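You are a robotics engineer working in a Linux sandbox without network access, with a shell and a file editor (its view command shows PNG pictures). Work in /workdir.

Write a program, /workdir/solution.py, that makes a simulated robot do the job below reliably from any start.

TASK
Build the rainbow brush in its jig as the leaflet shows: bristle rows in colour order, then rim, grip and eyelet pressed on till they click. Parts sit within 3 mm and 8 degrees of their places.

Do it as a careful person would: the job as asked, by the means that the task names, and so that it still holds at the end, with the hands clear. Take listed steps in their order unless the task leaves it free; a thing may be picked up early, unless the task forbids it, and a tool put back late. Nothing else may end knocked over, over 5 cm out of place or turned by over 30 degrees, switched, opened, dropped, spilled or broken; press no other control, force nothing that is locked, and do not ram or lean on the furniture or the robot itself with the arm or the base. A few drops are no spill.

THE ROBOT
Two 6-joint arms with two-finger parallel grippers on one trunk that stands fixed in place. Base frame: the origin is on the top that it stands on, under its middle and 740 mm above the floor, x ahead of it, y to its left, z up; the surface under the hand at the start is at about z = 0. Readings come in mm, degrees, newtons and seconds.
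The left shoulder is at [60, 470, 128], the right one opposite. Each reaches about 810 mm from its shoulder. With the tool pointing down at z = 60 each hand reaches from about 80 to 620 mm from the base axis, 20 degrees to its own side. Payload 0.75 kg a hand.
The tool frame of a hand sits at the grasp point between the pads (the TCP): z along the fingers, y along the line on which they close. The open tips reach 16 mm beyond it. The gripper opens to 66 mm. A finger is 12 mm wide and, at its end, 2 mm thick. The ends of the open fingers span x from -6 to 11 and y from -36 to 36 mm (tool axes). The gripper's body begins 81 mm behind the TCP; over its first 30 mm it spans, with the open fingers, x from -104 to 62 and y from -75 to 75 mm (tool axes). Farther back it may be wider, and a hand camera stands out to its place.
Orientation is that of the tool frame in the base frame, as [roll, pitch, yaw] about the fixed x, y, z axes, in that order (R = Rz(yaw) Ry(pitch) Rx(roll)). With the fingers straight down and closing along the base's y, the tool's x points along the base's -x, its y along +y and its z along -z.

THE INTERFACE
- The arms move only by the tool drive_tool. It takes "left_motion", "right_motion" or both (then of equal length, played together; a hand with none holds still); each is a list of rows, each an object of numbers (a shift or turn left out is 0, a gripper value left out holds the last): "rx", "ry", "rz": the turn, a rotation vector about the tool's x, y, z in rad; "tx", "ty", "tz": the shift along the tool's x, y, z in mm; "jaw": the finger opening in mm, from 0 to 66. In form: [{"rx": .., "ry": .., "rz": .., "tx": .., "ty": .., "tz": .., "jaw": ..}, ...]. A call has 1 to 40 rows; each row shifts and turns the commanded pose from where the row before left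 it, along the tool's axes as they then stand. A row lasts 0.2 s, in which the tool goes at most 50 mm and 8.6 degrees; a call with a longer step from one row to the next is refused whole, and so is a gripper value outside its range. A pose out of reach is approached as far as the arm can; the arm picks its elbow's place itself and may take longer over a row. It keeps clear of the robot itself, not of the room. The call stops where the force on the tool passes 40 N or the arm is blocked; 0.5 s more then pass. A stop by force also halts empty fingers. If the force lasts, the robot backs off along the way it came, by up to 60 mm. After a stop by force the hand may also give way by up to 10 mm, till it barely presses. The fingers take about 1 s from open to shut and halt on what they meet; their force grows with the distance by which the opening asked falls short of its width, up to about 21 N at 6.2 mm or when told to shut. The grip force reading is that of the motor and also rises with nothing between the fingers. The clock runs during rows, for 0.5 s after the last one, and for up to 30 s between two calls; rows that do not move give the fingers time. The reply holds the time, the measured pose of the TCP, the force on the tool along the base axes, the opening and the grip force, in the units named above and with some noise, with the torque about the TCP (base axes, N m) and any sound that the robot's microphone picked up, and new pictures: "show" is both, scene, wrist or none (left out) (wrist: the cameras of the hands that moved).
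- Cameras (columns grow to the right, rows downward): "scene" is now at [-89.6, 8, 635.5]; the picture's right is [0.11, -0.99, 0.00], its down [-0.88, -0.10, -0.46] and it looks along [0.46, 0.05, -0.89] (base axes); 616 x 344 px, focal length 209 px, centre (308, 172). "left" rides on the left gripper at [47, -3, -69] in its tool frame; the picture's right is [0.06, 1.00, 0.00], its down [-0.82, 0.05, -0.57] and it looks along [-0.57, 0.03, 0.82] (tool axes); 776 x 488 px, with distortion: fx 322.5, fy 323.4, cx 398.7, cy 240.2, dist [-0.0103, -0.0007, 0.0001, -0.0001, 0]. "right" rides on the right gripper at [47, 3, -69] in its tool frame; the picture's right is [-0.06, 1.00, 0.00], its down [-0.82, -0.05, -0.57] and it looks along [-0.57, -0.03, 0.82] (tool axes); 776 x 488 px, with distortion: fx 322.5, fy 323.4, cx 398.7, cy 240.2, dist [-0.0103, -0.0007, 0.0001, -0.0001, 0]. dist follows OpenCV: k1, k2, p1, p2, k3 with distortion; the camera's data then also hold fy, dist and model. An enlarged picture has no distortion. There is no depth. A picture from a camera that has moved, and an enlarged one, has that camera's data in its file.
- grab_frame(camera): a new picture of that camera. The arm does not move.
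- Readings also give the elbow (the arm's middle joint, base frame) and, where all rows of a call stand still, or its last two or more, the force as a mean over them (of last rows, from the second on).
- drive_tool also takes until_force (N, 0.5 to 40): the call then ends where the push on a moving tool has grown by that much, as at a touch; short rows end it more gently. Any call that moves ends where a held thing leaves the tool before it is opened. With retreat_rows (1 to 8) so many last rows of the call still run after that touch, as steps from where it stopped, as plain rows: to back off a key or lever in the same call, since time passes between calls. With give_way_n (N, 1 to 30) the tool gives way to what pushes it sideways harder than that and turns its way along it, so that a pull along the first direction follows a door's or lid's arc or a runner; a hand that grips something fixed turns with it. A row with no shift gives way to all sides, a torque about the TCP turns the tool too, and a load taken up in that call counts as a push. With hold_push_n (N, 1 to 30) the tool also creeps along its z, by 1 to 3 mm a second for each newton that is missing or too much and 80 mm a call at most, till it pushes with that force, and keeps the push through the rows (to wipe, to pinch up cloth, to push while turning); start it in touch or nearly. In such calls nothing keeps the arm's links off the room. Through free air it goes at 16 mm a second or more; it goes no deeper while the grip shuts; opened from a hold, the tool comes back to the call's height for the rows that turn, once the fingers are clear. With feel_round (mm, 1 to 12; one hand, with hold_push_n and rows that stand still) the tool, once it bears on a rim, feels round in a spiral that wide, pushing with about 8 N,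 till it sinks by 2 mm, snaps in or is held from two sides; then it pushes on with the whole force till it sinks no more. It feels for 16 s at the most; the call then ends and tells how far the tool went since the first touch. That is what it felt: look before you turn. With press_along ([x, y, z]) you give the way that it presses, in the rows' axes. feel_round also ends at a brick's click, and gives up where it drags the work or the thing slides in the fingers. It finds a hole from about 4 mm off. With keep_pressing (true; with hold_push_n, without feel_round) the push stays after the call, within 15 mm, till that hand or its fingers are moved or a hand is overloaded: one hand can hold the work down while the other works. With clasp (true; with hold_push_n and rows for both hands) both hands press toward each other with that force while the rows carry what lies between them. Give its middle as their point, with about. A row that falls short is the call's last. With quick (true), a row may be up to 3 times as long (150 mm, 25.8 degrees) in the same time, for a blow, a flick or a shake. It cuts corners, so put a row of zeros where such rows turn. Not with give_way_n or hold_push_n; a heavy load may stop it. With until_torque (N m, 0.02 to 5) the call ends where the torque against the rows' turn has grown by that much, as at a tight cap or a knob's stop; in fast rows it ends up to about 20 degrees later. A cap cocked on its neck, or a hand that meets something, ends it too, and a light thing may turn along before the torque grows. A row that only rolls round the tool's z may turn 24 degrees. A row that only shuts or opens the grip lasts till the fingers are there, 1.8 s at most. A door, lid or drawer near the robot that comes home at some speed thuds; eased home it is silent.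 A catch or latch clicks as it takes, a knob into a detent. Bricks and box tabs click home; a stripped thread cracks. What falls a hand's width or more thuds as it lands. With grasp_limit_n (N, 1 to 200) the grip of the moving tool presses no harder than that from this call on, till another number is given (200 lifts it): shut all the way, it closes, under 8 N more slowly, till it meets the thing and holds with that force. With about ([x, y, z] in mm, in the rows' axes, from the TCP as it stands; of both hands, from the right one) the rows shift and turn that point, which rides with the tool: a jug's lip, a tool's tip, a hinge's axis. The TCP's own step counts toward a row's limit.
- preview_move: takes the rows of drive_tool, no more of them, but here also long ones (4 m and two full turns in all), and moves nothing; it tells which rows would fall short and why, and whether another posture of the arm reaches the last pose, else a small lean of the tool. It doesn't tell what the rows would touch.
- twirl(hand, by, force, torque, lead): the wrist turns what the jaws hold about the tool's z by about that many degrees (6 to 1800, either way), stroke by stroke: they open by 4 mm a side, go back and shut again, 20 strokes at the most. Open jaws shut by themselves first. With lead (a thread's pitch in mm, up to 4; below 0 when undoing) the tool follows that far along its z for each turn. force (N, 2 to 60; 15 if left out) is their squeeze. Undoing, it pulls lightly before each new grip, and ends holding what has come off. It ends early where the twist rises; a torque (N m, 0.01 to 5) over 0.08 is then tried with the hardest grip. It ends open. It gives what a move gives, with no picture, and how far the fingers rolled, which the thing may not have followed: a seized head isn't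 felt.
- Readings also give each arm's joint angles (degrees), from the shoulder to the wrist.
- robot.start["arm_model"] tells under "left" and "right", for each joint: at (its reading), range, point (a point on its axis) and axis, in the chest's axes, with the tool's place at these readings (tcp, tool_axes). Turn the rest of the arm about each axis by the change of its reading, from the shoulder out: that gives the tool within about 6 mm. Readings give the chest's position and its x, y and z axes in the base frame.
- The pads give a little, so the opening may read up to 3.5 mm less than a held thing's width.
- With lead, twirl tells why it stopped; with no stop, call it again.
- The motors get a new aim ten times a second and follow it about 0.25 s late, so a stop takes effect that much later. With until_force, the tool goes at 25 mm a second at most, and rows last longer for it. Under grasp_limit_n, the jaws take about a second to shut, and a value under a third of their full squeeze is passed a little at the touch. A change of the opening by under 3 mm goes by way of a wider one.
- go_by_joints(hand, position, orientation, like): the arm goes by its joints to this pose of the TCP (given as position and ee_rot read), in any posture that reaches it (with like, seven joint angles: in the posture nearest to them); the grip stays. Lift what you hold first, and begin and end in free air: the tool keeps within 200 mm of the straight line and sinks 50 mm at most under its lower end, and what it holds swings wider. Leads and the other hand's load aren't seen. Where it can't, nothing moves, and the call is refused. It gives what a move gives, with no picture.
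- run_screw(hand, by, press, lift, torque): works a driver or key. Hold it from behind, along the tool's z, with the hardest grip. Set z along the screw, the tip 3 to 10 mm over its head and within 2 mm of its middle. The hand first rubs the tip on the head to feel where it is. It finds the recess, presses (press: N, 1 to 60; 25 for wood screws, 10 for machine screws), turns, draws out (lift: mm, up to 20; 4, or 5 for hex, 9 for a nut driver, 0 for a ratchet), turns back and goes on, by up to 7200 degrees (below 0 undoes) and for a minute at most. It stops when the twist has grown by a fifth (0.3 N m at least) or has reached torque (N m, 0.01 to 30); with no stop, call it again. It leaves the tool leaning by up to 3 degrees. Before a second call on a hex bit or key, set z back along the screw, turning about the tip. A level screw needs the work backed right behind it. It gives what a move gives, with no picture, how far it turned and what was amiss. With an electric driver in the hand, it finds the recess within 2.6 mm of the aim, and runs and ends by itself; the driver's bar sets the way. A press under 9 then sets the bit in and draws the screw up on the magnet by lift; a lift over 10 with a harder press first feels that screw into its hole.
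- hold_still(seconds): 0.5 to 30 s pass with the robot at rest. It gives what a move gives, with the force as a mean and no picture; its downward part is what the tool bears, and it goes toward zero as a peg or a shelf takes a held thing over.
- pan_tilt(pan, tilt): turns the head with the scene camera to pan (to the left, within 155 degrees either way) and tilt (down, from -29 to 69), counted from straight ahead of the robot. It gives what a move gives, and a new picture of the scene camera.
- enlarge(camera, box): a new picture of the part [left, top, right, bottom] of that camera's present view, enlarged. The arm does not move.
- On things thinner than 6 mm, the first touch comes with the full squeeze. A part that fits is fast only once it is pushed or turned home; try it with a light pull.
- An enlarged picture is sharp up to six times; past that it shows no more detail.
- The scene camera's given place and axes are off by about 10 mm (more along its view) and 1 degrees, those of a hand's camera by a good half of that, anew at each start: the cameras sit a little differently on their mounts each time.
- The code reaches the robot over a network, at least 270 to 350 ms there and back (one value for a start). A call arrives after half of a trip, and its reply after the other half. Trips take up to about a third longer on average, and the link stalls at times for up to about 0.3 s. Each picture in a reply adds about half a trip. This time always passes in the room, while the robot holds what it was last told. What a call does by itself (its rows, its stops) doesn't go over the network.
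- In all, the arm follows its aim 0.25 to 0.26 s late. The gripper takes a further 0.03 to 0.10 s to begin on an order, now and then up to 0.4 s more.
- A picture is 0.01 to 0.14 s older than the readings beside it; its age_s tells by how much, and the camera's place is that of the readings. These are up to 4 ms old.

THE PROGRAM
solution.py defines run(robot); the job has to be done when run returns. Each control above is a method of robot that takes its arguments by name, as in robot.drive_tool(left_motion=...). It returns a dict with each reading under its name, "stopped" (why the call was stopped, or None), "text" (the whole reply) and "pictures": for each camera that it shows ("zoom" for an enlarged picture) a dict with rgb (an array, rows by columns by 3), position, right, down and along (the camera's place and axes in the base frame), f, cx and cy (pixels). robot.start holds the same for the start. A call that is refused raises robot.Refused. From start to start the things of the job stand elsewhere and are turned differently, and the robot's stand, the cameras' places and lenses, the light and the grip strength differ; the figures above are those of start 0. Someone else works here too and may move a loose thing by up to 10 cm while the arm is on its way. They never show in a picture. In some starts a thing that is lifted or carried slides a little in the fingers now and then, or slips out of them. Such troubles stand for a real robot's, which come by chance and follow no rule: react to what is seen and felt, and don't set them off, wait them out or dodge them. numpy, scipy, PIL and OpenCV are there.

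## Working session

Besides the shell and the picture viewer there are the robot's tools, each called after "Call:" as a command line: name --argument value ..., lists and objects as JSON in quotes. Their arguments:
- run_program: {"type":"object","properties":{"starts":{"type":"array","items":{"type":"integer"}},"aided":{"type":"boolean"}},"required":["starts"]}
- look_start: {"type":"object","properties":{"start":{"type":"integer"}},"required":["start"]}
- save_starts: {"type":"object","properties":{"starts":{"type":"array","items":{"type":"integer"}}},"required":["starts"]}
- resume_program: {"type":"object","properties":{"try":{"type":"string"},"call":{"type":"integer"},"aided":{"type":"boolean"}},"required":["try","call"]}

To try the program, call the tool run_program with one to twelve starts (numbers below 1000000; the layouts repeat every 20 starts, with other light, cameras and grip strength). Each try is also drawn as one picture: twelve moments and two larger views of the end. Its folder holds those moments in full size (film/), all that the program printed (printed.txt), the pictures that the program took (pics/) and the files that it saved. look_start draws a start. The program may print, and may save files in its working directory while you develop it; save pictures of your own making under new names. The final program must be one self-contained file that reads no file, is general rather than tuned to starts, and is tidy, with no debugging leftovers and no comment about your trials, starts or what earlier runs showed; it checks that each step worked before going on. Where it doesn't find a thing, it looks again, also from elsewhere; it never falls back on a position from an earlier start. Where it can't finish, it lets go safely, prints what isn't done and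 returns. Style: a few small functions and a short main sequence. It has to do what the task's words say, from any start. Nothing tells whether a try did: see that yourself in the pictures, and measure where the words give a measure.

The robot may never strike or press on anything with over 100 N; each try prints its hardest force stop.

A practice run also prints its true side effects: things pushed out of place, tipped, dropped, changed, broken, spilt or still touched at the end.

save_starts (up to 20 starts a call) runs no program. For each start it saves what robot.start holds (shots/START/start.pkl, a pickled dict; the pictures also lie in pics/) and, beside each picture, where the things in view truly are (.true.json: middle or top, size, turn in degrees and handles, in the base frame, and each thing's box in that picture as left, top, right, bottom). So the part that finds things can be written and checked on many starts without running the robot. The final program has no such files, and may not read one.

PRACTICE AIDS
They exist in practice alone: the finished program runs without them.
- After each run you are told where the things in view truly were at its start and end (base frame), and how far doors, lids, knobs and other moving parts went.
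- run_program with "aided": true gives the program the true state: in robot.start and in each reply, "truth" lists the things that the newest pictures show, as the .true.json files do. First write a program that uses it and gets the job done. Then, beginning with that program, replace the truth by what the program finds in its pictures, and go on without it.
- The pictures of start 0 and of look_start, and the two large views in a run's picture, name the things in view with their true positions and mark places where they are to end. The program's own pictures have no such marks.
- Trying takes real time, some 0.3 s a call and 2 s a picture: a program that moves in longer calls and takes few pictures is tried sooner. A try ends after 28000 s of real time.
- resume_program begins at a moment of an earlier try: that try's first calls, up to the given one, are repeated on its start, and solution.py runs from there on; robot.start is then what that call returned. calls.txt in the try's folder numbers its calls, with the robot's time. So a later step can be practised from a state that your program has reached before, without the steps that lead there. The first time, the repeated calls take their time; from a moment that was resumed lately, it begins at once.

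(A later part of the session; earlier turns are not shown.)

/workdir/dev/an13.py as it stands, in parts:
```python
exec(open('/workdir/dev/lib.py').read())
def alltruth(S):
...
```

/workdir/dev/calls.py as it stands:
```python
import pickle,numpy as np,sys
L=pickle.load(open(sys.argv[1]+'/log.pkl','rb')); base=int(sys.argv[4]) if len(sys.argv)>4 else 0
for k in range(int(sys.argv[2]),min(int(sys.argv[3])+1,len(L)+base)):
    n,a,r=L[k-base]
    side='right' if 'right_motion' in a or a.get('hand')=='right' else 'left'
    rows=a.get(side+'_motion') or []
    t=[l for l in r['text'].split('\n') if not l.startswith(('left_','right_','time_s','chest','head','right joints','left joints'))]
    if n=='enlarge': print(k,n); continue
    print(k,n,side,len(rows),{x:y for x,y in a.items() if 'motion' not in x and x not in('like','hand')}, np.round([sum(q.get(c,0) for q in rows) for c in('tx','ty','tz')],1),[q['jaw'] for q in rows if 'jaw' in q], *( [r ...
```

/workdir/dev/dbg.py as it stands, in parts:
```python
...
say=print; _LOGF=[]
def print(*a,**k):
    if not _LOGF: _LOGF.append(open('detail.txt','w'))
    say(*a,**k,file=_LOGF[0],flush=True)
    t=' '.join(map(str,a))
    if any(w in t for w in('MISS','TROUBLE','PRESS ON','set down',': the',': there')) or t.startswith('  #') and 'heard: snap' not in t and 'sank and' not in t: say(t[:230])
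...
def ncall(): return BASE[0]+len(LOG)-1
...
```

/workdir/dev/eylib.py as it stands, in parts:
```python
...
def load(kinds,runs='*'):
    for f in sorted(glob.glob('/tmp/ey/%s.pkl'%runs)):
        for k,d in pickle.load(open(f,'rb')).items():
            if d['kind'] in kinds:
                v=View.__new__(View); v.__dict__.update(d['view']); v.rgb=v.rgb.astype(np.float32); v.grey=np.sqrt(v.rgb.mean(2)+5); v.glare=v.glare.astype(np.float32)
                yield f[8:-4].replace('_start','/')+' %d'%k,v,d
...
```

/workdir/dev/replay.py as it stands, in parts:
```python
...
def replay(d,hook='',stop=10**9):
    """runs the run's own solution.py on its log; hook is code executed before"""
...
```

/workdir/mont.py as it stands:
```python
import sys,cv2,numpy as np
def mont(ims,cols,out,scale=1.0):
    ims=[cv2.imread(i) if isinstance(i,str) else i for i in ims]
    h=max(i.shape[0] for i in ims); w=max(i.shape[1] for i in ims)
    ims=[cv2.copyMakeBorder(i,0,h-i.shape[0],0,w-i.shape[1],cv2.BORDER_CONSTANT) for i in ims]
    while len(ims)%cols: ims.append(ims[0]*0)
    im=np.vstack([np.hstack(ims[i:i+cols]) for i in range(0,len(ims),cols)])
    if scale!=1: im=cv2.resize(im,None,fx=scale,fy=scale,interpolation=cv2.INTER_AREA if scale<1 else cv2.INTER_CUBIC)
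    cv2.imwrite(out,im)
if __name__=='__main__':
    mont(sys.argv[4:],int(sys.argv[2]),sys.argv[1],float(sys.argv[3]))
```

```bash
cd /workdir && cat src/g_work.py
```

```text
# ------------------------------------------------------------------ finding and taking a part

def leads(part, bench):
    """Points where a part may be: the last known one, then those of a new survey, then what the hand cameras see."""
    def ranked(found):
        return [point for point, _ in sorted(found, key=lambda f: 0.25 * bench.visits(f[0]) - f[1])]

    yield from ranked(bench.leads.pop(part, []))[:1]
    bench.survey()
    yield from ranked(bench.leads.pop(part))[:3]
    for x, y in ((500, 330), (250, 330), (250, 100), (500, 100), (30, 160), (-60, 330)):
        for arm in bench.arms:
            bench.call(arm)
            frame = bench.frame_for(arm)
            for view in islice(arm.views_of(np.array([x, y * np.sign(SHOULDERS[arm.side][1]), 0]), 280, 222), 1):
                found = [(apply(inv(frame), T[:3, 3]), score) for T, score in sightings(bench.prepare(view, frame), part)]
                yield from ranked(f for f in found if f[1] > 0.2 + 0.25 * bench.visits(f[0]))[:2]


def arms_for(part, point, bench):
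    """The arms that may get to a point; one that can also fit the part comes first."""
    def distance(arm):
        return norm((point - SHOULDERS[arm.side])[:2])

    arms = sorted((arm for arm in bench.arms if distance(arm) < 680), key=distance)
    return sorted(arms, key=lambda arm: distance(arm) > 600 or not fitting_ways(arm, part))


def find(arm, part, point, bench):
    """Looks for a part at a point, from up to two sides. Gives its shape, upright or lying, and its pose; or None."""
    point = apply(bench.frame_for(arm), point)
    for view in islice(arm.views_of(point, 190, max(100, 0.85 * part.size.max() + 50)), 2):
        view.mark_glare()
        hide_fitted(view, arm.jig, bench.fitted)
        place, share = fit_standing(view, part, point, 22)
        fits = [((part, place), share)]
        for shape in part.lying if share < 0.75 else []:
            place, share = fit_standing(view, shape, point, 22)
            fits.append(((shape, place), share - 0.12))
        print("  find", ncall(), ['%d %.2f' % (s.topple, sh) for (s, p), sh in fits], tv(best(fits)[0][1])[[0, 1, 2, 5]], tr(part.name))  # DEBUG
        if best(fits)[1] > 0.45:
            return best(fits)[0]
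    return None


def see_standing(arm, shape, guess):
    """The pose of a part that stands close under the hand."""
    view = arm.look()
    view.mark_glare()
    guesses = [inv(view.camera) @ guess @ flat(0, 0, yaw) for yaw in sorted(range(-16, 17, 4), key=abs)]
    T, share = shape.fit(view, guesses, 60, (5, 5, 3, 0.5, 2 if shape.topple else 0.5, 5))
    if share < 0.6:
        raise Trouble("the %s is not where it was" % shape.name)
    return level(view.camera @ T)


def pick(arm, shape, place, grasp, width):
    """Takes a part from above it."""
    for _ in range(4):
        place = see_standing(arm, shape, place)
        off = inv(place @ grasp) @ arm.where()
        if norm((arm.where() - place @ grasp)[:2, 3]) < 2.5 and norm(turn_of(off)) < 3 and norm(off[:3, 3]) < 24:
            break
        arm.move(raised(place @ grasp, 18))
    arm.grip(width + 14)
    arm.sink_to(place @ grasp)
    held = inv(arm.where()) @ place
    arm.grip(0)
    print("  shut", ncall(), "width %.1f" % width, arm.value("opening"), tv(held @ grasp))  # DEBUG
    if not -5 < arm.value("opening") - width < 3:
        raise Trouble("the fingers have missed the " + shape.name)
    arm.part, arm.held = shape, pose((0, -(held @ grasp)[1, 3], 0)) @ held


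def take(arm, shape, place, ways):
    """Takes a part in the first of the ways (lean, hold) that the arm can get to. Tells which that is, or gives None."""
    for k, (lean, hold) in enumerate(ways):
        grasp = shape.grasp(lean, hold)
        places = sorted((place @ flat(0, 0, turn) for turn in shape.turns), key=lambda T: abs(joints(arm.side, T @ grasp)[5]))
        chosen = arm.try_going([raised(T @ grasp, 24) for T in places], below=28)
        if chosen is not None:
            pick(arm, shape, places[chosen], grasp, hold[3])
            return k
    return None


def moving_ways(shape):
    """The ways to take a part that is only to be moved. One that lies is taken from its top, so as to stand it up."""
    if shape.topple:
        return [(lean * (-1 if hold[2] else 1), hold) for lean in (34, 24, 12, 0, -15) for hold in shape.holds]
    return [(lean, hold) for lean in (0, 12, -12, 24, -24, 34, -34) for hold in shape.holds]


# ------------------------------------------------------------------ carrying a part

def see_held(arm, view, shape):
    """Measures how the part sits in the fingers, where it may have slid. Tells whether it is seen there."""
    T, share = shape.fit(view, [inv(arm.mount) @ arm.held], 16, (3, 3, 3, 3, 3, 3))
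    if share < 0.65:
        guesses = [inv(arm.mount) @ pose((0, 0, dz), (0, turn, 0)) @ arm.held for turn in range(-40, 41, 10) for dz in (-3, 1, 6)]
        T, share = best([(T, share), shape.fit(view, guesses, 50, (5, 5, 5, 4, 8, 4))])
    if share > 0.5:
        arm.held = arm.mount @ T
    return share > 0.5


def carry(arm, places):
    """Carries the held part above the brush's height to the first of the poses that it can get to. Tells which that is."""
    height = 52 + max(0, apply(arm.held, np.vstack(arm.part.solids))[:, 2].max())
    return arm.go([T @ inv(arm.held) for T in places], height, 10)


def let_go(arm):
    arm.move(arm.where())
    arm.grip(arm.value("opening") + 14)
    arm.part = arm.held = None
    arm.rise(30)


def stances(arm):
    """Poses in which the held part may be put on the table at the origin, the most upright first."""
    shape, found = arm.part, []
    for back in np.linspace(shape.topple, 0, shape.topple // 6 + 1):
        T = pose(turn=(0, -back, 0))
        T = raised(T, -apply(T, np.vstack(shape.solids))[:, 2].min())
        if not back or apply(T @ inv(arm.held), HAND_BODY)[:, 2].min() > 20:
            found.append(T)
    return found


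def bare_places(arm, bench, stance):
    """Places on the table that suit this arm for putting its part down, and an arm that fits it for taking it up."""
    shape, frame, found = arm.part, bench.frame_for(arm), []
    takers = [(other, shape.upright.grasp(lean, shape.upright.holds[0]))
              for other in bench.arms for lean in {lean for _, lean in fitting_ways(other, shape.upright)}]
    here = apply(inv(frame), arm.where()[:3, 3])
    for spot in np.mgrid[-20:520:20, -340:341:20, :1].reshape(3, -1).T:
        if 200 < norm(spot - SHOULDERS[arm.side]) < 660 and norm(spot) > 80:
            for T in (flat(*spot[:2], yaw) for yaw in range(0, 360, 30)):
                if bench.is_bare(shape, T) and (ease := arm.ease(frame @ T @ stance @ inv(arm.held))):
                    both = min(ease, max([other.ease(bench.frame_for(other) @ T @ grasp) for other, grasp in takers], default=0))
                    way = norm(spot - here) + 1.5 * norm(spot - bench.jig[:3, 3]) + 300 * bench.visits(spot, 40)
                    found.append((T, way - 400 * np.sqrt(both) - 20 * ease))
    return [T for T, _ in sorted(found, key=lambda f: f[1])[:40]]


def set_down(arm, bench):
    """Puts the held part on a bare spot, as upright as the arm can."""
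    shape, frame = arm.part, bench.frame_for(arm)
    stance = stances(arm)[0]
    places = bare_places(arm, bench, stance)
    place = places[carry(arm, [raised(frame @ T @ stance, 10) for T in places])]
    see_held(arm, arm.look(), shape)
    arm.move(raised(frame @ place @ stance, -1) @ inv(arm.held), 4)
    let_go(arm)
    bench.leads[shape.upright] = [(place[:3, 3], 1)]
    print("  set down", ncall(), tv(place), tv(stance @ shape.rest)[4], tr(shape.name))  # DEBUG


# ------------------------------------------------------------------ fitting a part

def entering(part, home, offset, tilt=1):
    """The pose of a part whose leading point lies at this offset from the mouth of its seat."""
    return home @ pose(part.lead + (0, 0, part.depth) + offset, part.tilt * tilt) @ pose(-part.lead)


def fitting_ways(arm, part):
    """The (home, lean) pairs with which this arm can fit the part, best first."""
    ways = []
    for lean in (0, -8, 8) if part is EYELET else (8, 0, 16, 24):
        for turn in (0,) if part in ROWS else part.turns:
            home, grasp = part.home @ flat(0, 0, turn), part.grasp(lean, part.holds[0])
            poses = [arm.jig @ home @ grasp] + [entering(part, arm.jig @ home, (0, 0, dz)) @ grasp for dz in (0, 28)]
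            if all(arm.reaches(T) for T in poses):
                ways.append((abs(joints(arm.side, poses[0])[5]) // 60, len(ways), home, lean))
    return [way[2:] for way in sorted(ways)]


def see_jig(arm, view, fitted):
    hide_fitted(view, arm.jig, fitted)
    T, share = fit_jig(view, inv(view.camera) @ arm.jig, 0, (3, 3, 3, 2, 2, 2))
    if share < 0.6:
        T, share = best([(T, share), fit_jig(view, inv(view.camera) @ arm.jig, 30, (3, 3, 3, 2, 2, 2))])
    if share < 0.5:
        raise Trouble("the brush is not seen in its jig")
    arm.jig = view.camera @ T


def see_hole(view, jig):
    """The shift of the eyelet's hole from where it is drawn, since the brush has some play in its jig."""
    rim = oval(5.3, 5.3, 20, n=60, at=(HOLE, 0))
    edges = rim, np.cross((0, 0, 1), rim - (HOLE, 0, 0))
    T, share = refine(view, inv(view.camera) @ jig, lambda _: edges, grey_steps(view, np.ones(60)), (2, 2, *[0.01] * 4), (9, 6, 4, 3))
    print("  hole %.2f" % share, tv(inv(jig) @ view.camera @ T))  # DEBUG
    return inv(jig) @ view.camera @ T if share > 0.5 else np.eye(4)


def clicked(arm):
    return max(arm.heard.rfind("snap"), arm.heard.rfind("click")) > arm.heard.rfind("pop")


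def press(arm, T, forces):
    """Presses down at a pose, harder and harder, till there is a click."""
    for force in forces:
        if not clicked(arm):
            arm.follow([T], [np.array([0, 0, -force])])
            print("  press", force, tv(inv(T) @ arm.where())[:3], arm.value("force"), arm.heard)  # DEBUG


class Fitting:
    """The way of the held part into its seat."""

    def __init__(self, arm, home, fitted):
        self.arm, self.part, self.home, self.fitted = arm, arm.part, home, fitted

    def hand(self, offset, dz, tilt=1):
        return entering(self.part, self.arm.jig @ self.home, offset + np.array([0, 0, dz]), tilt) @ inv(self.arm.held)

    def lead(self):
        """Where the leading point is, from the mouth of the seat."""
        place = inv(self.arm.jig @ self.home) @ self.arm.where() @ self.arm.held
        return apply(place, self.part.lead) - self.part.lead - (0, 0, self.part.depth)

    def look(self, shape):
        view = self.arm.look()
        if not see_held(self.arm, view, shape):
            raise Trouble("the %s is not in the fingers as it should be" % shape.name)
        view.hide(inv(self.arm.mount) @ self.arm.held, shape.solids)
        see_jig(self.arm, view, self.fitted)
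        return view

    def line_up(self):
        self.look(self.part)
        for dz in (6, 4, 4, 4):
            self.arm.move(self.hand(self.part.slack, dz), 6)
            self.look(self.part)
            print("  hover", ncall(), self.lead() - self.part.slack, "held", tv(DOWN @ self.arm.held))  # DEBUG
            if norm((self.lead() - self.part.slack)[:2]) < 1.5:
                break

    def tilt_in(self):
        """Sets the leading edge into the seat, pushes it to the wall, and levels the part on the way down."""
        arm, slack = self.arm, self.part.slack
        push, steps = -(arm.jig @ self.home)[:3, :3] @ np.sign(slack), np.linspace(0, 1, 5)[1:]
        arm.move(self.hand(slack, -1.5), 3)
        print("  dip", self.lead(), arm.value("force"), tr(self.part.name))  # DEBUG
        arm.follow([self.hand(slack / 2, -2.5), self.hand(0, -3), self.hand(0, -4)], [push, push * 1.8, push * 1.8])
        print("  push", self.lead(), arm.value("force"), tr(self.part.name))  # DEBUG
        arm.follow([self.hand(0, -4 - (self.part.depth - 3) * s, 1 - s) for s in steps], [push * 1.8 * (1 - s) for s in steps])
        print("  level", self.lead(), arm.value("force"), arm.heard, tr(self.part.name, "brush body"))  # DEBUG

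    def attempt(self):
        """Tells whether the part has gone into its seat."""
        arm, part = self.arm, self.part
        self.line_up()
        arm.heard = ""
        self.tilt_in()
        if part.span and self.lead()[2] < -1:
            press(arm, self.hand(0, -part.depth, 0), (4, 8) if part is EYELET else (5, 10, 15))
        if clicked(arm):
            return True
        self.look(part.seated())
        print("  seen", self.lead(), tr(part.name))  # DEBUG
        return self.lead()[2] < -part.depth / 2

    def do(self):
        carry(self.arm, [entering(self.part, self.arm.jig @ self.home, self.part.slack + (0, 0, 26))])
        if self.part is EYELET:
            self.home = see_hole(self.look(EYELET), self.arm.jig) @ self.home
        for _ in range(4):
            if self.attempt():
                return let_go(self.arm)
            print("  MISS", self.part.name, ncall())  # DEBUG
            self.arm.move(self.arm.where())
            self.arm.rise(14 - self.lead()[2], step=5)
        raise Trouble("the %s does not go into its seat" % self.part.name)


def see_seated(arm, part, fitted):
    """How far from its home a part that has just been let go sits; None if it is not seen there."""
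    arm.grip(66)
    view = arm.look()
    bare = copy.copy(view)
    bare.hidden = view.hidden.copy()
    see_jig(arm, bare, fitted + [part])
    T, share = part.seated().fit(view, [inv(view.camera) @ arm.jig @ part.home], 16, (2, 2, 2, 2, 2, 2))
    off = inv(arm.jig @ part.home) @ view.camera @ T
    print("  home?", ncall(), "%.2f" % share, tv(off), tr(part.name, "brush body"))  # DEBUG
    return off if share > 0.5 else None


def press_on_top(arm, part, home):
    """Presses a part that sits in its seat home with the fingertips."""
    tops = [arm.jig @ home @ pose((0, 0, part.size[2]), (0, lean, 0)) @ DOWN for lean in (0, 8, 16, 24)]
    top = tops[arm.go([raised(T, 12) for T in tops], 0, 12, jaw=part.span)]
    arm.sink_to(raised(top, 2))
    press(arm, top, (5, 10, 15, 20, 25))
    arm.move(arm.where())
    arm.rise(26)


def finish(arm, part, home, fitted):
    """Tells whether the part is home. One that has yet to click is pressed on."""
    off = see_seated(arm, part, fitted)
    if off is None or norm(off[:2, 3]) > 3:
        return False
    if part.span and not clicked(arm):
        print("  PRESS ON TOP", part.name, ncall())  # DEBUG
        press_on_top(arm, part, home)
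        return clicked(arm) and finish(arm, part, home, fitted)
    return abs(off[2, 3]) < 5 and tilt_of(off) < 7


# ------------------------------------------------------------------ the job

def fetch(part, bench):
    """Finds a part and takes it. Gives the arm, and the home for the part as it is held, if that arm can fit it so."""
    for point in leads(part, bench):
        bench.visited.append(point)
        for arm in arms_for(part, point, bench):
            bench.call(arm)
            found = find(arm, part, point, bench)
            if found is None:
                continue
            shape, place = found
            ways = [(home, lean) for home, lean in fitting_ways(arm, part)[:6]
                    if shape is part and arm.can_be_at(arm.jig @ home @ part.grasp(lean, part.holds[0]))]
            chosen = take(arm, part, place, [(lean, part.holds[0]) for _, lean in ways])
            if chosen is not None:
                return arm, ways[chosen][0]
            if take(arm, shape, place, moving_ways(shape)) is not None:
                return arm, None
    raise Trouble("the %s is not found where an arm can take it" % part.name)


def make_safe(bench):
    """Gets the hands free and into the clear."""
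    for arm in bench.arms:
        if arm.part:
            arm.send([{}] * 3)
        if arm.part and arm.value("opening") > 3:
            arm.rise(15)
            set_down(arm, bench)
        elif arm.part or arm.stopped or arm.where()[2, 3] < 45:
            let_go(arm)


def install(part, bench):
    for _ in range(9):
        try:
            make_safe(bench)
            arm, home = fetch(part, bench)
            if home is not None:
                Fitting(arm, home, bench.fitted).do()
                if finish(arm, part, home, bench.fitted):
                    return bench.tick_off(part)
                bench.leads[part] = [(apply(bench.jig @ part.home, (0, 0, part.depth / 2)), 1)]
                print("%s: the look does not show it home" % part.name)
        except (Trouble, bench.robot.Refused) as trouble:
            print("%s: %s" % (part.name, trouble))
            print("  TROUBLE", ncall(), tr(part.name))  # DEBUG
            if ncall() > 1100: break  # DEBUG
    raise Trouble("the %s could not be fitted" % part.name)


def build(bench):
    for part in PARTS[len(bench.fitted):]:
        print("==", part.name, ncall()); ckpt(part.name.split()[0 if part in ROWS else 1], b=bench)  # DEBUG
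        install(part, bench)
```

```bash
cd /workdir && cat dev/dbg.py dev/x_common.py dev/e23.py det.sh dev/replay.py dev/ed.py dev/lib.py; ls runs | tail -30; ls runs/041_start106 | head -30
```

```text
import pickle, base64, sys, time
LOG=[]
say=print; _LOGF=[]
def print(*a,**k):
    if not _LOGF: _LOGF.append(open('detail.txt','w'))
    say(*a,**k,file=_LOGF[0],flush=True)
    t=' '.join(map(str,a))
    if any(w in t for w in('MISS','TROUBLE','PRESS ON','set down',': the',': there')) or t.startswith('  #') and 'heard: snap' not in t and 'sank and' not in t: say(t[:230])
def strip(r):
    r=dict(r)
    if 'pictures' in r: r['pictures']={k:{a:b for a,b in v.items() if a!='rgb'} for k,v in r['pictures'].items()}
    return r
def heard(r): return [l for l in r['text'].split('\n') if not l.startswith(('left_','right_','time_s','chest','head','right joints','left joints'))]
class Rec:
    def __init__(s, robot): s.r=robot; s.start=robot.start; s.Refused=robot.Refused; LOG.append(('start',{},strip(robot.start)))
    def __getattr__(s,n):
        f=getattr(s.r,n)
        def g(**k):
            r=f(**k); LOG.append((n,k,strip(r)))
            if n in('drive_tool','go_by_joints','hold_still') and (r['stopped'] or 'sound' in r or 'heard' in r['text']): print('  #%d'%ncall(),r['stopped'],heard(r))
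            return r
        return g
BASE=[0]
def ncall(): return BASE[0]+len(LOG)-1
def ckpt(tag,**objs):
    class P(pickle.Pickler):
        def persistent_id(s,o):
            if isinstance(o,Rec): return 'robot'
            if isinstance(o,np.ndarray) and o.size>200000: return 'big'
            if type(o).__name__ in('Part','Eyelet') and o in PARTS: return o.name
            if isinstance(o,type) and o.__name__ in('Arm','Bench','Job'): return 'class '+o.__name__
    P(open('ck_%s.pkl'%tag,'wb'),protocol=4).dump((ncall(),objs)); print('CKPT',tag,ncall())
def restore(robot):
    import io
    class U(pickle.Unpickler):
        def persistent_load(s,p): return robot if p=='robot' else None if p=='big' else globals()[p[6:]] if p.startswith('class ') else [q for q in PARTS if q.name==p][0]
    BASE[0],d=U(io.BytesIO(base64.b64decode(STATE))).load()
    return d
def tv(T): return np.r_[T[:3,3],turn_of(T)].round(1)
def show(a,tag=''):
    print(tag,'#%d'%ncall(),'t',a.reply['time_s'],'tips',a.where()[:3,3].round(1),'F',a.value('force'),'o',a.value('opening'),a.value('gripper_force'),a.reply['stopped'] or '',heard(a.reply))
def save(view,name,*items):
    im=np.clip(view.rgb[...,::-1],0,255).astype(np.uint8).copy()
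    for T,P in items:
        if isinstance(P,list): P=view.silhouette(T,P)[0]
        if isinstance(P,Part): P=P.outline(view,T)[0]
        if not len(P): continue
        uv=view.project(apply(T,P))
        for (u,v),s in zip(uv,view.sees(uv)):
            if s: cv2.circle(im,(int(u*16),int(v*16)),10,(0,255,255),-1,cv2.LINE_AA,4)
    cv2.imwrite('o%03d_%s.jpg'%(ncall(),name),im)
def truth(name):
    for n,k,r in LOG[::-1]:
        for t in r.get('truth') or []:
            if t['name']==name: return t
def tr(*names): return [(t['centre'],t['yaw'],t['tilt']) if t else None for t in map(truth,names)]
def tpose(t): return flat(t['centre'][0],t['centre'][1],t['yaw'])
def run(robot):
    np.set_printoptions(suppress=True,linewidth=200,precision=2)
    try: main(Rec(robot))
    finally: pickle.dump(LOG,open('log.pkl','wb'))
P={p.name.split()[0 if 'row' in p.name else 1]:p for p in PARTS}
_fj=fit_jig; _FP={c:c.fit for c in(Part,Eyelet)}
def small(v): return v.f>500 and v.camera[2,3]>450
def fit_part(p,v,*a,**k):
    T,sh=_FP[type(p)](p,v,*a,**k)
    if not small(v):
        save(v,'p%s'%(p.topple or ''),(T,p)); print(' #%d'%ncall(),p.name.split()[0],p.topple or '','%.2f'%sh,tv(v.camera@T))
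        if KEEP(p): pickle.dump(dict(rgb=np.clip(v.rgb,0,255).astype(np.uint8),f=v.f,centre=v.centre,camera=v.camera,hidden=v.hidden,part=p.name,topple=p.topple,args=a,T=T,share=sh,truth=truth(p.name),body=truth('brush body')),open('k%03d_%d.pkl'%(ncall(),p.topple),'wb'))
    return T,sh
Part.fit=Eyelet.fit=fit_part
KEEP=lambda p: False
def fit_jig(v,*a,**k):
    T,sh=_fj(v,*a,**k); save(v,'j',(T,JIG_EDGES[0])); print(' #%d'%ncall(),'jig %.2f'%sh,tv(v.camera@T)); return T,sh
def main(robot):
    if 'STATE' in globals(): b=restore(robot)['b']
    else: b=Bench(robot); b.set_up()
    try: build(b)
    except Trouble as t: say(t); make_safe(b)
    b.park(); say('fitted',len(b.fitted),'calls',ncall())
#!/bin/bash
# det.sh dir from to : detail lines between two call numbers
awk -v a=$2 -v b=$3 '{ if (match($0,/^ #[0-9]+/)) n=substr($0,3,RLENGTH-2)+0; if (n>=a && n<=b) print }' runs/$1/detail.txt | grep -v CKPT | cut -c1-${4:-150} | sed 's/  */ /g'
# exec after lib: a robot that replays the log of a run
class Done(Exception): pass
class Replay:
    class Refused(Exception): pass
    def __init__(s,d,stop=10**9):
        s.L=pickle.load(open(d+'/log.pkl','rb')); s.k=0; s.stop=stop
        s.files={c:sorted(glob.glob(d+'/pics/*_%s.png'%c)) for c in('zoom','scene','left','right')}
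        s.start=s.fill(s.L[0][2])
    def fill(s,r):
        r=dict(r)
        if 'pictures' in r: r['pictures']={c:dict(p,rgb=cv2.imread(s.files[c].pop(0))[...,::-1].copy()) for c,p in r['pictures'].items()}
        return r
    def __getattr__(s,n):
        def g(**k):
            s.k+=1
            if s.k>=min(len(s.L),s.stop+1): raise Done()
            assert s.L[s.k][0]==n,(s.k,n,s.L[s.k][0])
            return s.fill(s.L[s.k][2])
        return g
def replay(d,hook='',stop=10**9):
    """runs the run's own solution.py on its log; hook is code executed before"""
    g={'__name__':'x'}; d=os.path.abspath(d); exec(open(d+'/solution.py').read(),g); exec(hook,g)
    os.makedirs('/tmp/rp',exist_ok=True); old=os.getcwd(); os.chdir('/tmp/rp')
    try: g['run'](Replay(d,stop))
    except Done: pass
    finally: os.chdir(old)
    return g
def edit(p,*pairs):
    s=open(p).read()
    for a,b in pairs:
        assert s.count(a)==1,(p,s.count(a),a)
        s=s.replace(a,b)
    open(p,'w').write(s)
def cut(p,a,b,new):
    s=open(p).read(); i=s.index(a); j=s.index(b,i+1) if b else len(s)
    open(p,'w').write(s[:i]+new+s[j:])
import glob,pickle,json,os,sys
exec(''.join(open(f).read() for f in sorted(glob.glob('/workdir/src/[a-g]_*.py'))))
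exec(open('/workdir/dev/dbg.py').read())
del print
np.set_printoptions(suppress=True,linewidth=200,precision=2)
def pic(path):
    j=json.load(open(path[:-4]+'.json')); j['rgb']=cv2.imread(path)[...,::-1]; return j
def zooms(d):
    """call number -> picture file"""
    L=pickle.load(open(d+'/log.pkl','rb')); calls=[i for i,(n,k,r) in enumerate(L) if n=='enlarge']
    return dict(zip(calls,sorted(glob.glob(d+'/pics/*zoom.png')))),L
PN={p.name:p for p in PARTS}
def kept(f):
    d=pickle.load(open(f,'rb')); v=View.__new__(View); v.__dict__.update(d); v.rgb=v.rgb.astype(np.float32); v.grey=np.sqrt(v.rgb.mean(2)+5); v.part=PN[v.part]; v.glare=0*v.grey; return v
038_start103
038_start105
038_start107
038_start109
039_start100
039_start102
039_start103
039_start105
039_start107
039_start109
040_start100
040_start102
040_start103
040_start105
040_start107
040_start109
040_start111
040_start113
041_start103
041_start106
041_start107
041_start108
041_start110
041_start111
041_start112
041_start113
041_start114
041_start115
041_start116
041_start117
calls.txt
ck_blue.pkl
ck_green.pkl
ck_orange.pkl
ck_purple.pkl
ck_red.pkl
ck_rim.pkl
ck_teal.pkl
ck_yellow.pkl
detail.txt
film
film.png
log.pkl
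o012_j.jpg
o018_j.jpg
o022_j.jpg
o026_j.jpg
o030_j.jpg
o034_j.jpg
o038_j.jpg
o042_j.jpg
o047_p.jpg
o051_p.jpg
o061_p.jpg
o072_j.jpg
o076_j.jpg
o080_j.jpg
o084_j.jpg
o088_j.jpg
o092_j.jpg
```

```bash
cd /workdir && for s in 106 111 115; do echo "=== $s"; grep -n "==" runs/041_start$s/detail.txt | tail -3; done; awk '/== brush rim/{f=1} f' runs/041_start111/detail.txt | cut -c1-200 | sed 's/  */ /g' | head -70
```

```text
=== 106
144:== blue bristle row 300
164:== purple bristle row 332
194:== brush rim 398
=== 111
182:== blue bristle row 435
205:== purple bristle row 469
229:== brush rim 505
=== 115
156:== blue bristle row 323
176:== purple bristle row 355
203:== brush rim 419
== brush rim 505
CKPT rim 505
 #516 brush 0.83 [ -50.9 -360.6 -0.7 0. 0. 106.2]
 find 516 ['0 0.83'] [ -50.9 -360.6 -0.7 106.2] [([-60.0, -361.0, 5.0], 106.0, 0)]
 #533 brush 0.88 [ -47.3 -364.8 1. 0.2 0.1 106.2]
 #535 brush 0.92 [ -47.4 -364.4 1.1 0.1 -0. 106.2]
 shut 539 width 58.0 57.0 [ 1.1 -0.5 -1.2 0.2 0.6 -0.2]
 #544 brush 0.19 [ 182.3 -139.3 53.4 -1.2 2.2 -89. ]
 #544 brush 0.81 [ 181.9 -140.5 52.1 -11.3 -5.7 -89.5]
 #544 jig 0.78 [180. -83.1 -1.6 -0.5 0.7 -89.9]
 #546 brush 0.80 [ 182.6 -131.7 39.1 -1.3 2.3 -90. ]
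 #546 jig 0.58 [179.8 -82.4 -0.5 -0.7 1.4 -90. ]
 #546 jig 0.19 [180.9 -96.3 -1.2 -0.9 0.5 -95.2]
 hover 546 [-6.34 0.97 15.49] held [ 3.8 -0.4 -2.4 0.1 -31.2 0.3]
 #548 brush 0.73 [ 181.7 -131.9 34.6 1.2 6.9 -90.7]
 #548 jig 0.35 [179.4 -82.9 -0.2 -1.2 0.9 -90.2]
 #548 jig 0.08 [ 182.2 -110.9 3.3 -1.2 1.3 -95.6]
brush rim: the brush is not seen in its jig
 TROUBLE 548 [([173.0, -132.0, 38.0], -90.0, 7)]
brush rim: there is no free path for the right arm
 TROUBLE 550 [([173.0, -134.0, 53.0], -91.0, 9)]
brush rim: there is no free path for the right arm
 TROUBLE 552 [([175.0, -133.0, 70.0], -90.0, 9)]
brush rim: there is no free path for the right arm
 TROUBLE 554 [([175.0, -133.0, 87.0], -90.0, 9)]
brush rim: there is no free path for the right arm
 TROUBLE 556 [([177.0, -132.0, 106.0], -90.0, 9)]
brush rim: there is no free path for the right arm
 TROUBLE 558 [([178.0, -132.0, 125.0], -90.0, 9)]
brush rim: there is no free path for the right arm
 TROUBLE 560 [([178.0, -133.0, 142.0], -90.0, 10)]
brush rim: there is no free path for the right arm
 TROUBLE 562 [([178.0, -133.0, 160.0], -89.0, 10)]
brush rim: there is no free path for the right arm
 TROUBLE 564 [([179.0, -134.0, 178.0], -89.0, 10)]
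```

```bash
cd /workdir && python3 -c "
import cv2
im=cv2.imread('runs/041_start111/film.png'); print(im.shape)"; ls runs/041_start111/film; du -sh runs; df -h . | tail -1
```

```text
(1000, 1280, 3)
00_0s.png
01_35s.png
02_75s.png
03_120s.png
04_152s.png
05_223s.png
06_287s.png
07_407s.png
08_505s.png
09_708s.png
10_829s.png
11_950s.png
3.0G	runs
/dev/vda        252G  5.3G   76G   7% /
```

```bash
cd /workdir && ls runs/041_start111/ | grep -E "o5[3-4]" ; python3 mont.py v/a.jpg 2 0.8 runs/041_start111/o535_p.jpg runs/041_start111/o544_p.jpg runs/041_start111/o546_j.jpg runs/041_start111/o548_p.jpg; python3 dev/calls.py runs/041_start111 533 550 | cut -c1-260
```

```text
o533_p.jpg
o535_p.jpg
o544_j.jpg
o544_p.jpg
o546_j.jpg
o546_p.jpg
o548_j.jpg
o548_p.jpg
533 enlarge
534 drive_tool right 3 {} [-2.5  2.2  1.9] [] [-40.3, -367.6, 43.3] [127.4, -14.7, 0.0, 146.7, 5.5, 66.2, -162.4] [-1.8, 2.3, -0.2] 
535 enlarge
536 drive_tool right 1 {} [0. 0. 0.] [66.0] [-40.1, -367.8, 43.3] [127.4, -14.7, 0.0, 146.8, 5.5, 66.2, -162.4] [-1.8, 2.2, -0.8] 
537 drive_tool right 5 {} [ 3.5 -0.  16. ] [] [-39.1, -368.7, 28.7] [127.3, -11.7, 0.0, 148.0, 5.6, 62.6, -162.9] [-1.0, -0.2, 2.5] 
538 drive_tool right 4 {} [ 4.9 -2.   1. ] [] [-39.9, -368.0, 24.5] [127.4, -10.5, 0.0, 148.0, 5.7, 61.6, -162.8] [1.5, -1.2, 0.7] 
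539 drive_tool right 1 {} [0. 0. 0.] [0.0] [-40.3, -367.7, 24.3] [127.4, -10.4, 0.0, 148.0, 5.7, 61.5, -162.9] [0.5, -0.8, -0.1] 
540 preview_move right 1 {} [126.2 279.4 -76.1] [] right hand would fall short: row 1 (row 1: joint 6 at its end (1 is at the shoulder); short by 291.0 mm and 150.0 degrees; another posture of the arm reaches the last pose)
541 preview_move right 23 {} [ 218.  -184.7  -95.9] [] every row is in reach
542 drive_tool right 40 {} [ 203.4 -194.4 -103.9] [] [179.2, -151.2, 78.7] [63.0, -2.6, 0.0, 124.7, 15.2, 47.7, -36.4] [0.4, 0.9, 5.2] 
543 drive_tool right 3 {} [ 2.3 -0.6  8.7] [] [178.9, -151.9, 69.8] [63.0, -1.7, 0.0, 125.7, 15.6, 45.9, -36.9] [0.0, 0.3, 4.8] 
544 enlarge
545 drive_tool right 6 {} [ 7.8  1.5 20.8] [] [174.3, -142.5, 55.0] [60.0, -3.3, 0.0, 136.0, 41.3, 29.3, -64.2] [-0.6, 3.1, 13.5] 
546 enlarge
547 drive_tool right 4 {} [-0.8  0.6  1.5] [] [173.3, -140.3, 54.4] [58.7, -3.0, 0.0, 137.7, 51.6, 28.4, -74.3] [-1.6, 3.5, 13.9] 
548 enlarge
549 drive_tool right 3 {} [0 0 0] [] [172.2, -143.0, 50.1] [58.6, -2.6, 0.0, 138.1, 51.6, 28.3, -74.5] [-1.8, 1.7, 11.1] 
550 drive_tool right 4 {} [-26.5   0.1 -21.8] [] [173.1, -144.4, 65.4] [58.6, -5.4, 0.0, 137.2, 46.3, 30.4, -68.7] [-1.0, 0.4, -3.4] 
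```

View /workdir/v/a.jpg

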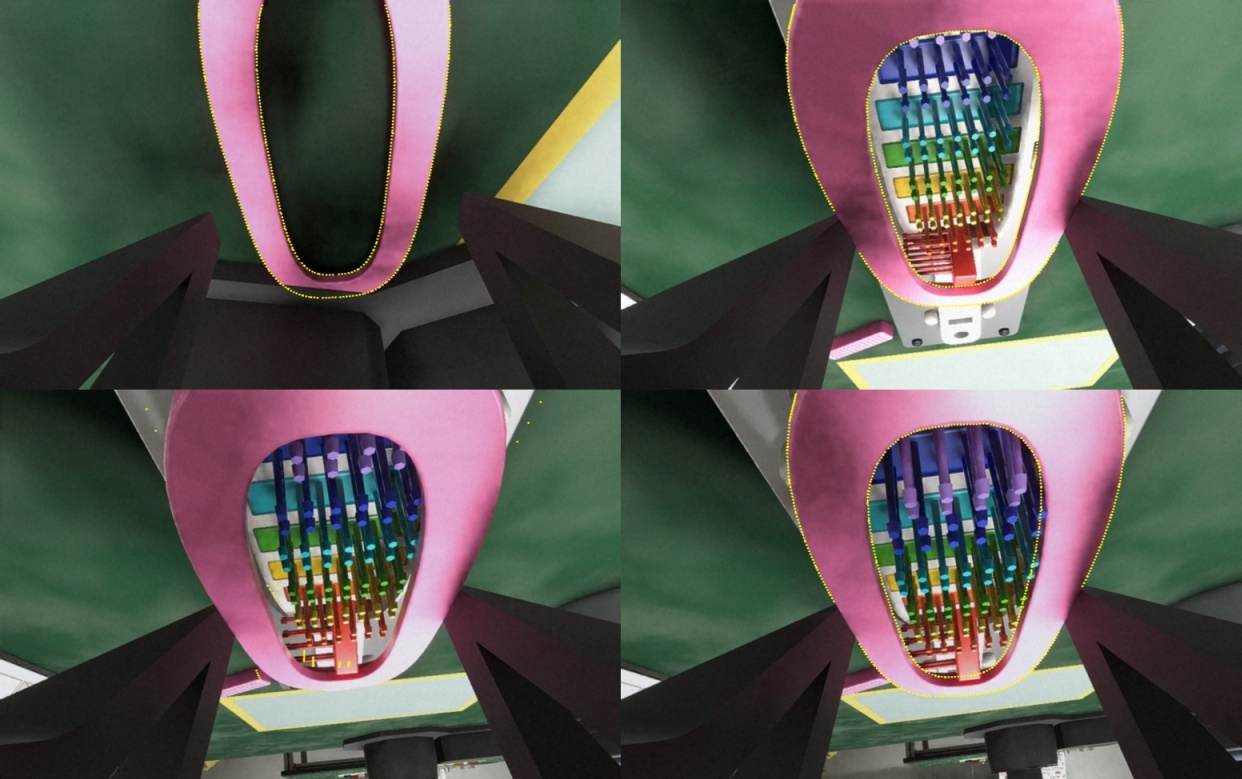

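```bash
cd /workdir && cat > dev/hist.py <<'E'
# hist.py run name [from to]: changes of a thing's true pose
import pickle,sys
L=pickle.load(open(sys.argv[1]+'/log.pkl','rb')); last=None
a,b=(int(sys.argv[3]),int(sys.argv[4])) if len(sys.argv)>3 else (0,10**9)
for i,(n,k,r) in enumerate(L):
    for t in r.get('truth') or []:
        if t['name'].startswith(sys.argv[2]):
            s=(t['centre'],t['yaw'],t['tilt'])
            if s!=last and a<=i<=b: print(i,n,s)
            last=s
E
python3 dev/hist.py runs/041_start111 red; python3 dev/hist.py runs/041_start111 "brush rim" 0 550;  sed -n '/== red/,/== yellow/p' runs/041_start111/detail.txt | cut -c1-170 | sed 's/  */ /g'
```

```text
0 start ([228.0, -142.0, 14.0], -4.0, 0)
55 drive_tool ([228.0, -141.0, 14.0], -4.0, 1)
57 preview_move ([228.0, -140.0, 14.0], -4.0, 1)
58 drive_tool ([170.0, -103.0, 62.0], 90.0, 12)
60 drive_tool ([168.0, -101.0, 42.0], 90.0, 12)
62 drive_tool ([169.0, -99.0, 43.0], 89.0, 12)
64 drive_tool ([168.0, -100.0, 37.0], 90.0, 12)
65 drive_tool ([172.0, -102.0, 36.0], 90.0, 13)
66 drive_tool ([171.0, -98.0, 29.0], 90.0, 0)
68 drive_tool ([171.0, -97.0, 29.0], 90.0, 0)
99 drive_tool ([171.0, -99.0, 29.0], 91.0, 0)
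259 drive_tool ([171.0, -98.0, 29.0], 91.0, 0)
260 drive_tool ([171.0, -99.0, 29.0], 91.0, 0)
427 drive_tool ([171.0, -98.0, 29.0], 91.0, 0)
428 drive_tool ([171.0, -99.0, 29.0], 91.0, 0)
429 drive_tool ([171.0, -98.0, 29.0], 91.0, 0)
461 drive_tool ([171.0, -98.0, 29.0], 90.0, 0)
462 drive_tool ([171.0, -99.0, 29.0], 90.0, 0)
463 drive_tool ([171.0, -98.0, 29.0], 91.0, 0)
498 drive_tool ([171.0, -99.0, 29.0], 91.0, 1)
499 drive_tool ([171.0, -98.0, 29.0], 90.0, 0)
542 drive_tool ([180.0, -98.0, 32.0], 85.0, 88)
543 drive_tool ([180.0, -97.0, 33.0], 86.0, 90)
545 drive_tool ([180.0, -92.0, 32.0], 88.0, 91)
546 enlarge ([180.0, -92.0, 32.0], 88.0, 90)
547 drive_tool ([179.0, -91.0, 32.0], 90.0, 90)
548 enlarge ([179.0, -92.0, 32.0], 89.0, 90)
549 drive_tool ([179.0, -93.0, 32.0], 89.0, 90)
550 drive_tool ([176.0, -98.0, 32.0], 90.0, 80)
0 start ([-60.0, -361.0, 5.0], 106.0, 0)
539 drive_tool ([-59.0, -361.0, 5.0], 106.0, 0)
542 drive_tool ([174.0, -140.0, 65.0], -88.0, 22)
543 drive_tool ([174.0, -141.0, 56.0], -89.0, 11)
544 enlarge ([173.0, -141.0, 56.0], -89.0, 11)
545 drive_tool ([174.0, -132.0, 42.0], -90.0, 2)
547 drive_tool ([174.0, -131.0, 41.0], -90.0, 3)
548 enlarge ([173.0, -132.0, 38.0], -90.0, 7)
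549 drive_tool ([173.0, -133.0, 37.0], -91.0, 8)
550 drive_tool ([173.0, -134.0, 53.0], -91.0, 9)
== red bristle row 13
CKPT red 13
 #18 jig 0.37 [ 192.5 -110. -7.9 2.2 -0.3 -84.6]
 #22 jig 0.88 [ 167.1 -101.4 -9.7 -2.9 -2.4 -88.7]
 #26 jig 0.93 [174.3 -84.9 -0.2 -2.4 1.6 -88.9]
 #30 jig 0.88 [179.1 -82.8 0.8 0.2 -0. -91.1]
 #34 jig 0.85 [181.3 -85.5 -0.2 -0. 0.1 -90.5]
 #38 jig 0.86 [179.1 -85.7 -0.2 -0.1 -0. -90.2]
cal right 6 res 3.4 [ 0.03 -0.05 0.31 0.97 -3.65 -0.18]
 #43 red 0.99 [ 237.9 -139.8 0. -0. -0.2 -4.5]
 find 43 ['0 0.99'] [ 237.9 -139.8 0. -4.5] [([228.0, -142.0, 14.0], -4.0, 0)]
 #51 red 0.99 [ 238.8 -141. 0.9 0.1 -0. 175.5]
 shut 55 width 18.0 16.8 [-0.3 0.1 -0.2 -0.2 -0.2 -0.2]
 #59 red 1.00 [177.5 -99.3 49. 6.3 11.4 -89.7]
 #59 jig 0.81 [178.6 -85.1 0. 0.1 -0.4 -90.4]
 #61 red 0.99 [175.4 -97.5 29.4 6.1 12.2 -89.8]
 #61 jig 0.83 [178.6 -85. 0.1 0. -0.4 -90.4]
 hover 61 [ 1.85 -0.9 3.57] held [ 2.1 -0. -14.6 1. -7.9 0.4]
 #63 red 0.98 [176.7 -95.4 30.2 5.9 12. -90.3]
 #63 jig 0.83 [178.4 -85.3 0.4 -0.1 -0.3 -90.4]
 hover 63 [-0.77 0.39 3.63] held [ 2.4 -0. -14.5 1. -8.3 0.2]
 dip [-0.79 -2.15 -1.73] [0.0, 2.6, 4.0] [([168.0, -100.0, 37.0], 90.0, 12)]
 push [ 0.22 2.03 -3.61] [-3.6, 4.1, 4.8] [([172.0, -102.0, 36.0], 90.0, 13)]
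 level [-0.24 1.48 -8.83] [-1.4, -5.3, 2.6] [([171.0, -98.0, 29.0], 90.0, 0), ([171.0, -86.0, 16.0], -90.0, 0)]
 #67 red 0.87 [179.1 -97.7 15.8 -1.3 -1.2 -90. ]
 #67 jig 0.86 [178.7 -84.9 0. -0.5 0.1 -90.1]
 seen [ 1.05 0.77 -7.92] [([171.0, -98.0, 29.0], 90.0, 0)]
 #72 jig 0.92 [178.5 -84.4 -0.1 -0.6 0.2 -90.1]
 #72 red 0.96 [179. -96.9 15.3 -1. -1.1 -90.1]
 home? 72 0.96 [ 0.5 0.4 0.3 0.7 -1.1 -0.1] [([171.0, -97.0, 29.0], 90.0, 0), ([171.0, -86.0, 16.0], -90.0, 0)]
== orange bristle row 72
CKPT orange 72
 #77 orange 0.98 [ 35.3 -149.3 0.5 -0.1 -0.1 43.4]
 find 77 ['0 0.98'] [ 35.3 -149.3 0.5 43.4] [([26.0, -150.0, 14.0], 44.0, 0)]
 #85 orange 0.99 [ 36.5 -149.3 0.7 -0.1 -0.1 -136.5]
 shut 89 width 25.9 24.8 [-0.4 0.5 -0.1 -0. -0. -0.1]
 #93 orange 0.98 [ 175.8 -110.8 50.4 6.2 12.1 -89.8]
 #93 jig 0.78 [179.3 -85.3 0.3 -0.5 -0.1 -90.2]
 #95 orange 0.90 [ 176.2 -111.7 29.7 5.7 11.5 -89.7]
 #95 jig 0.81 [179.4 -85.3 0.5 -0.5 -0.1 -90.2]
 hover 95 [ 1.39 -1.52 3.26] held [ 1.6 -0.4 -13.7 0.3 -7.8 -0.1]
 #97 orange 0.97 [ 177.3 -111. 31.3 6.1 12.1 -90. ]
 #97 jig 0.80 [179.2 -85.3 0.5 -0.5 -0.1 -90.2]
 hover 97 [0.68 0.09 4.53] held [ 1.8 -0.4 -13.6 0.1 -7.9 -0.2]
 dip [-0.84 -1.98 -1.83] [1.2, 0.0, 6.7] [([169.0, -114.0, 37.0], 90.0, 12)]
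 push [ 0.42 1.29 -3.77] [-4.4, 4.8, 5.6] [([172.0, -115.0, 35.0], 90.0, 12)]
 level [-0.29 0.49 -8.66] [-1.6, -4.8, 2.5] [([171.0, -112.0, 29.0], 90.0, 1), ([171.0, -87.0, 16.0], -90.0, 0)]
 #101 orange 0.88 [ 179.5 -112.4 15.4 -3. -2.8 -90.1]
 #101 jig 0.89 [179. -85.4 -0. -0.6 0.2 -90.1]
 seen [ 0.71 0.58 -8.15] [([171.0, -112.0, 29.0], 90.0, 1)]
 #106 jig 0.90 [178.8 -84.9 -0.2 -0.8 0.5 -90. ]
 #106 orange 0.89 [ 179.4 -111.5 15.3 -1.3 -1.4 -90. ]
 home? 106 0.89 [ 0.7 0.4 0.4 0.9 -1.5 0. ] [([171.0, -112.0, 29.0], 90.0, 0), ([171.0, -86.0, 16.0], -90.0, 0)]
== yellow bristle row 106
```

```bash
cd /workdir && python3 dev/calls.py runs/041_start111 549 556 | cut -c1-200; cat > /tmp/t.py <<'E'
exec(open('/workdir/dev/lib.py').read()); exec(open('/workdir/dev/replay.py').read())
import time
hook='''
_bp=bare_places
def bare_places(arm,bench,stance):
    global KEPT; KEPT=(arm,bench,stance); r=_bp(arm,bench,stance); say('places',ncall(),len(r)); return r
save=lambda *a: None
'''
t=time.time()
g=replay('runs/041_start111',hook,552)
arm,b,st=g['KEPT']
cv2.imwrite('/workdir/v/cl.png',cv2.resize((b.clutter*255).astype(np.uint8),None,fx=2,fy=2,interpolation=cv2.INTER_NEAREST).transpose(1,0)[::-1,::-1])
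print(time.time()-t)
E
python3 /tmp/t.py 2>&1 | tail
```

```text
549 drive_tool right 3 {} [0 0 0] [] [172.2, -143.0, 50.1] [58.6, -2.6, 0.0, 138.1, 51.6, 28.3, -74.5] [-1.8, 1.7, 11.1] 
550 drive_tool right 4 {} [-26.5   0.1 -21.8] [] [173.1, -144.4, 65.4] [58.6, -5.4, 0.0, 137.2, 46.3, 30.4, -68.7] [-1.0, 0.4, -3.4] 
551 drive_tool right 3 {} [0 0 0] [] [173.4, -144.1, 66.0] [58.6, -5.4, 0.0, 137.1, 46.3, 30.4, -68.7] [-0.4, -0.2, -2.1] 
552 drive_tool right 4 {} [ -8.1   0.3 -14.2] [] [174.9, -145.1, 81.7] [58.6, -7.9, 0.0, 135.8, 41.2, 32.7, -63.3] [-0.6, 0.2, -3.6] 
553 drive_tool right 3 {} [0 0 0] [] [175.0, -144.9, 82.1] [58.6, -7.9, 0.0, 135.7, 41.2, 32.8, -63.3] [0.3, 0.0, -3.1] 
554 drive_tool right 4 {} [ -8.5  -0.2 -14.2] [] [176.3, -145.8, 97.6] [58.6, -10.1, 0.0, 134.2, 37.1, 35.4, -59.0] [-0.6, -0.8, -3.1] 
555 drive_tool right 3 {} [0 0 0] [] [176.2, -145.6, 98.9] [58.6, -10.2, 0.0, 134.2, 37.0, 35.5, -59.0] [0.0, 0.5, -3.5] 
556 drive_tool right 4 {} [ -8.8   0.1 -14.8] [] [178.2, -144.9, 116.7] [58.6, -12.3, 0.0, 132.2, 33.7, 38.2, -55.3] [0.6, 1.9, -1.9] 
  set down 396 [260. -20.   0.   0.   0.   0.] 0.0 [([286.0, -33.0, 14.0], 179.0, 0)]
brush rim: the brush is not seen in its jig
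  TROUBLE 548 [([173.0, -132.0, 38.0], -90.0, 7)]
places 550 0
brush rim: there is no free path for the right arm
  TROUBLE 550 [([173.0, -134.0, 53.0], -91.0, 9)]
places 552 0
brush rim: there is no free path for the right arm
  TROUBLE 552 [([175.0, -133.0, 70.0], -90.0, 9)]
59.54074573516846
```

View /workdir/v/cl.png

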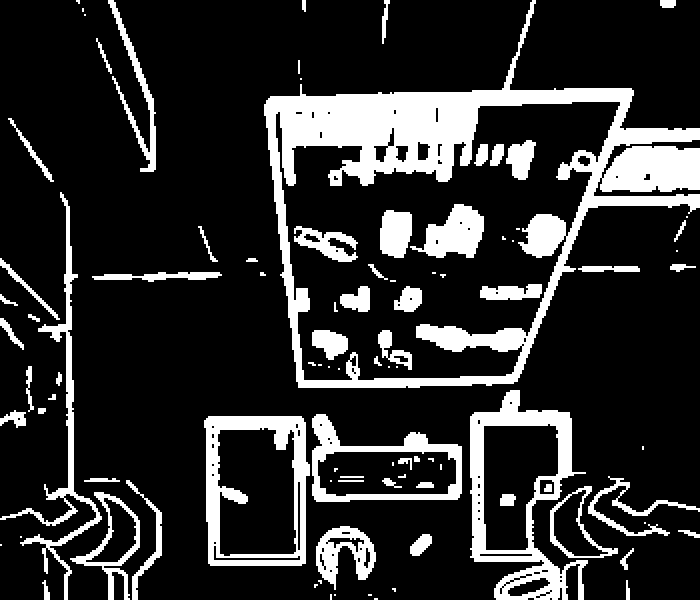

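```bash
cd /workdir && ls runs/041_start111/pics | grep scene; python3 mont.py v/a.jpg 1 2 $(ls runs/041_start111/pics/*scene.png | tail -1)
```

```text
000_scene.json
000_scene.png
004_scene.json
004_scene.png
014_scene.json
014_scene.png
```

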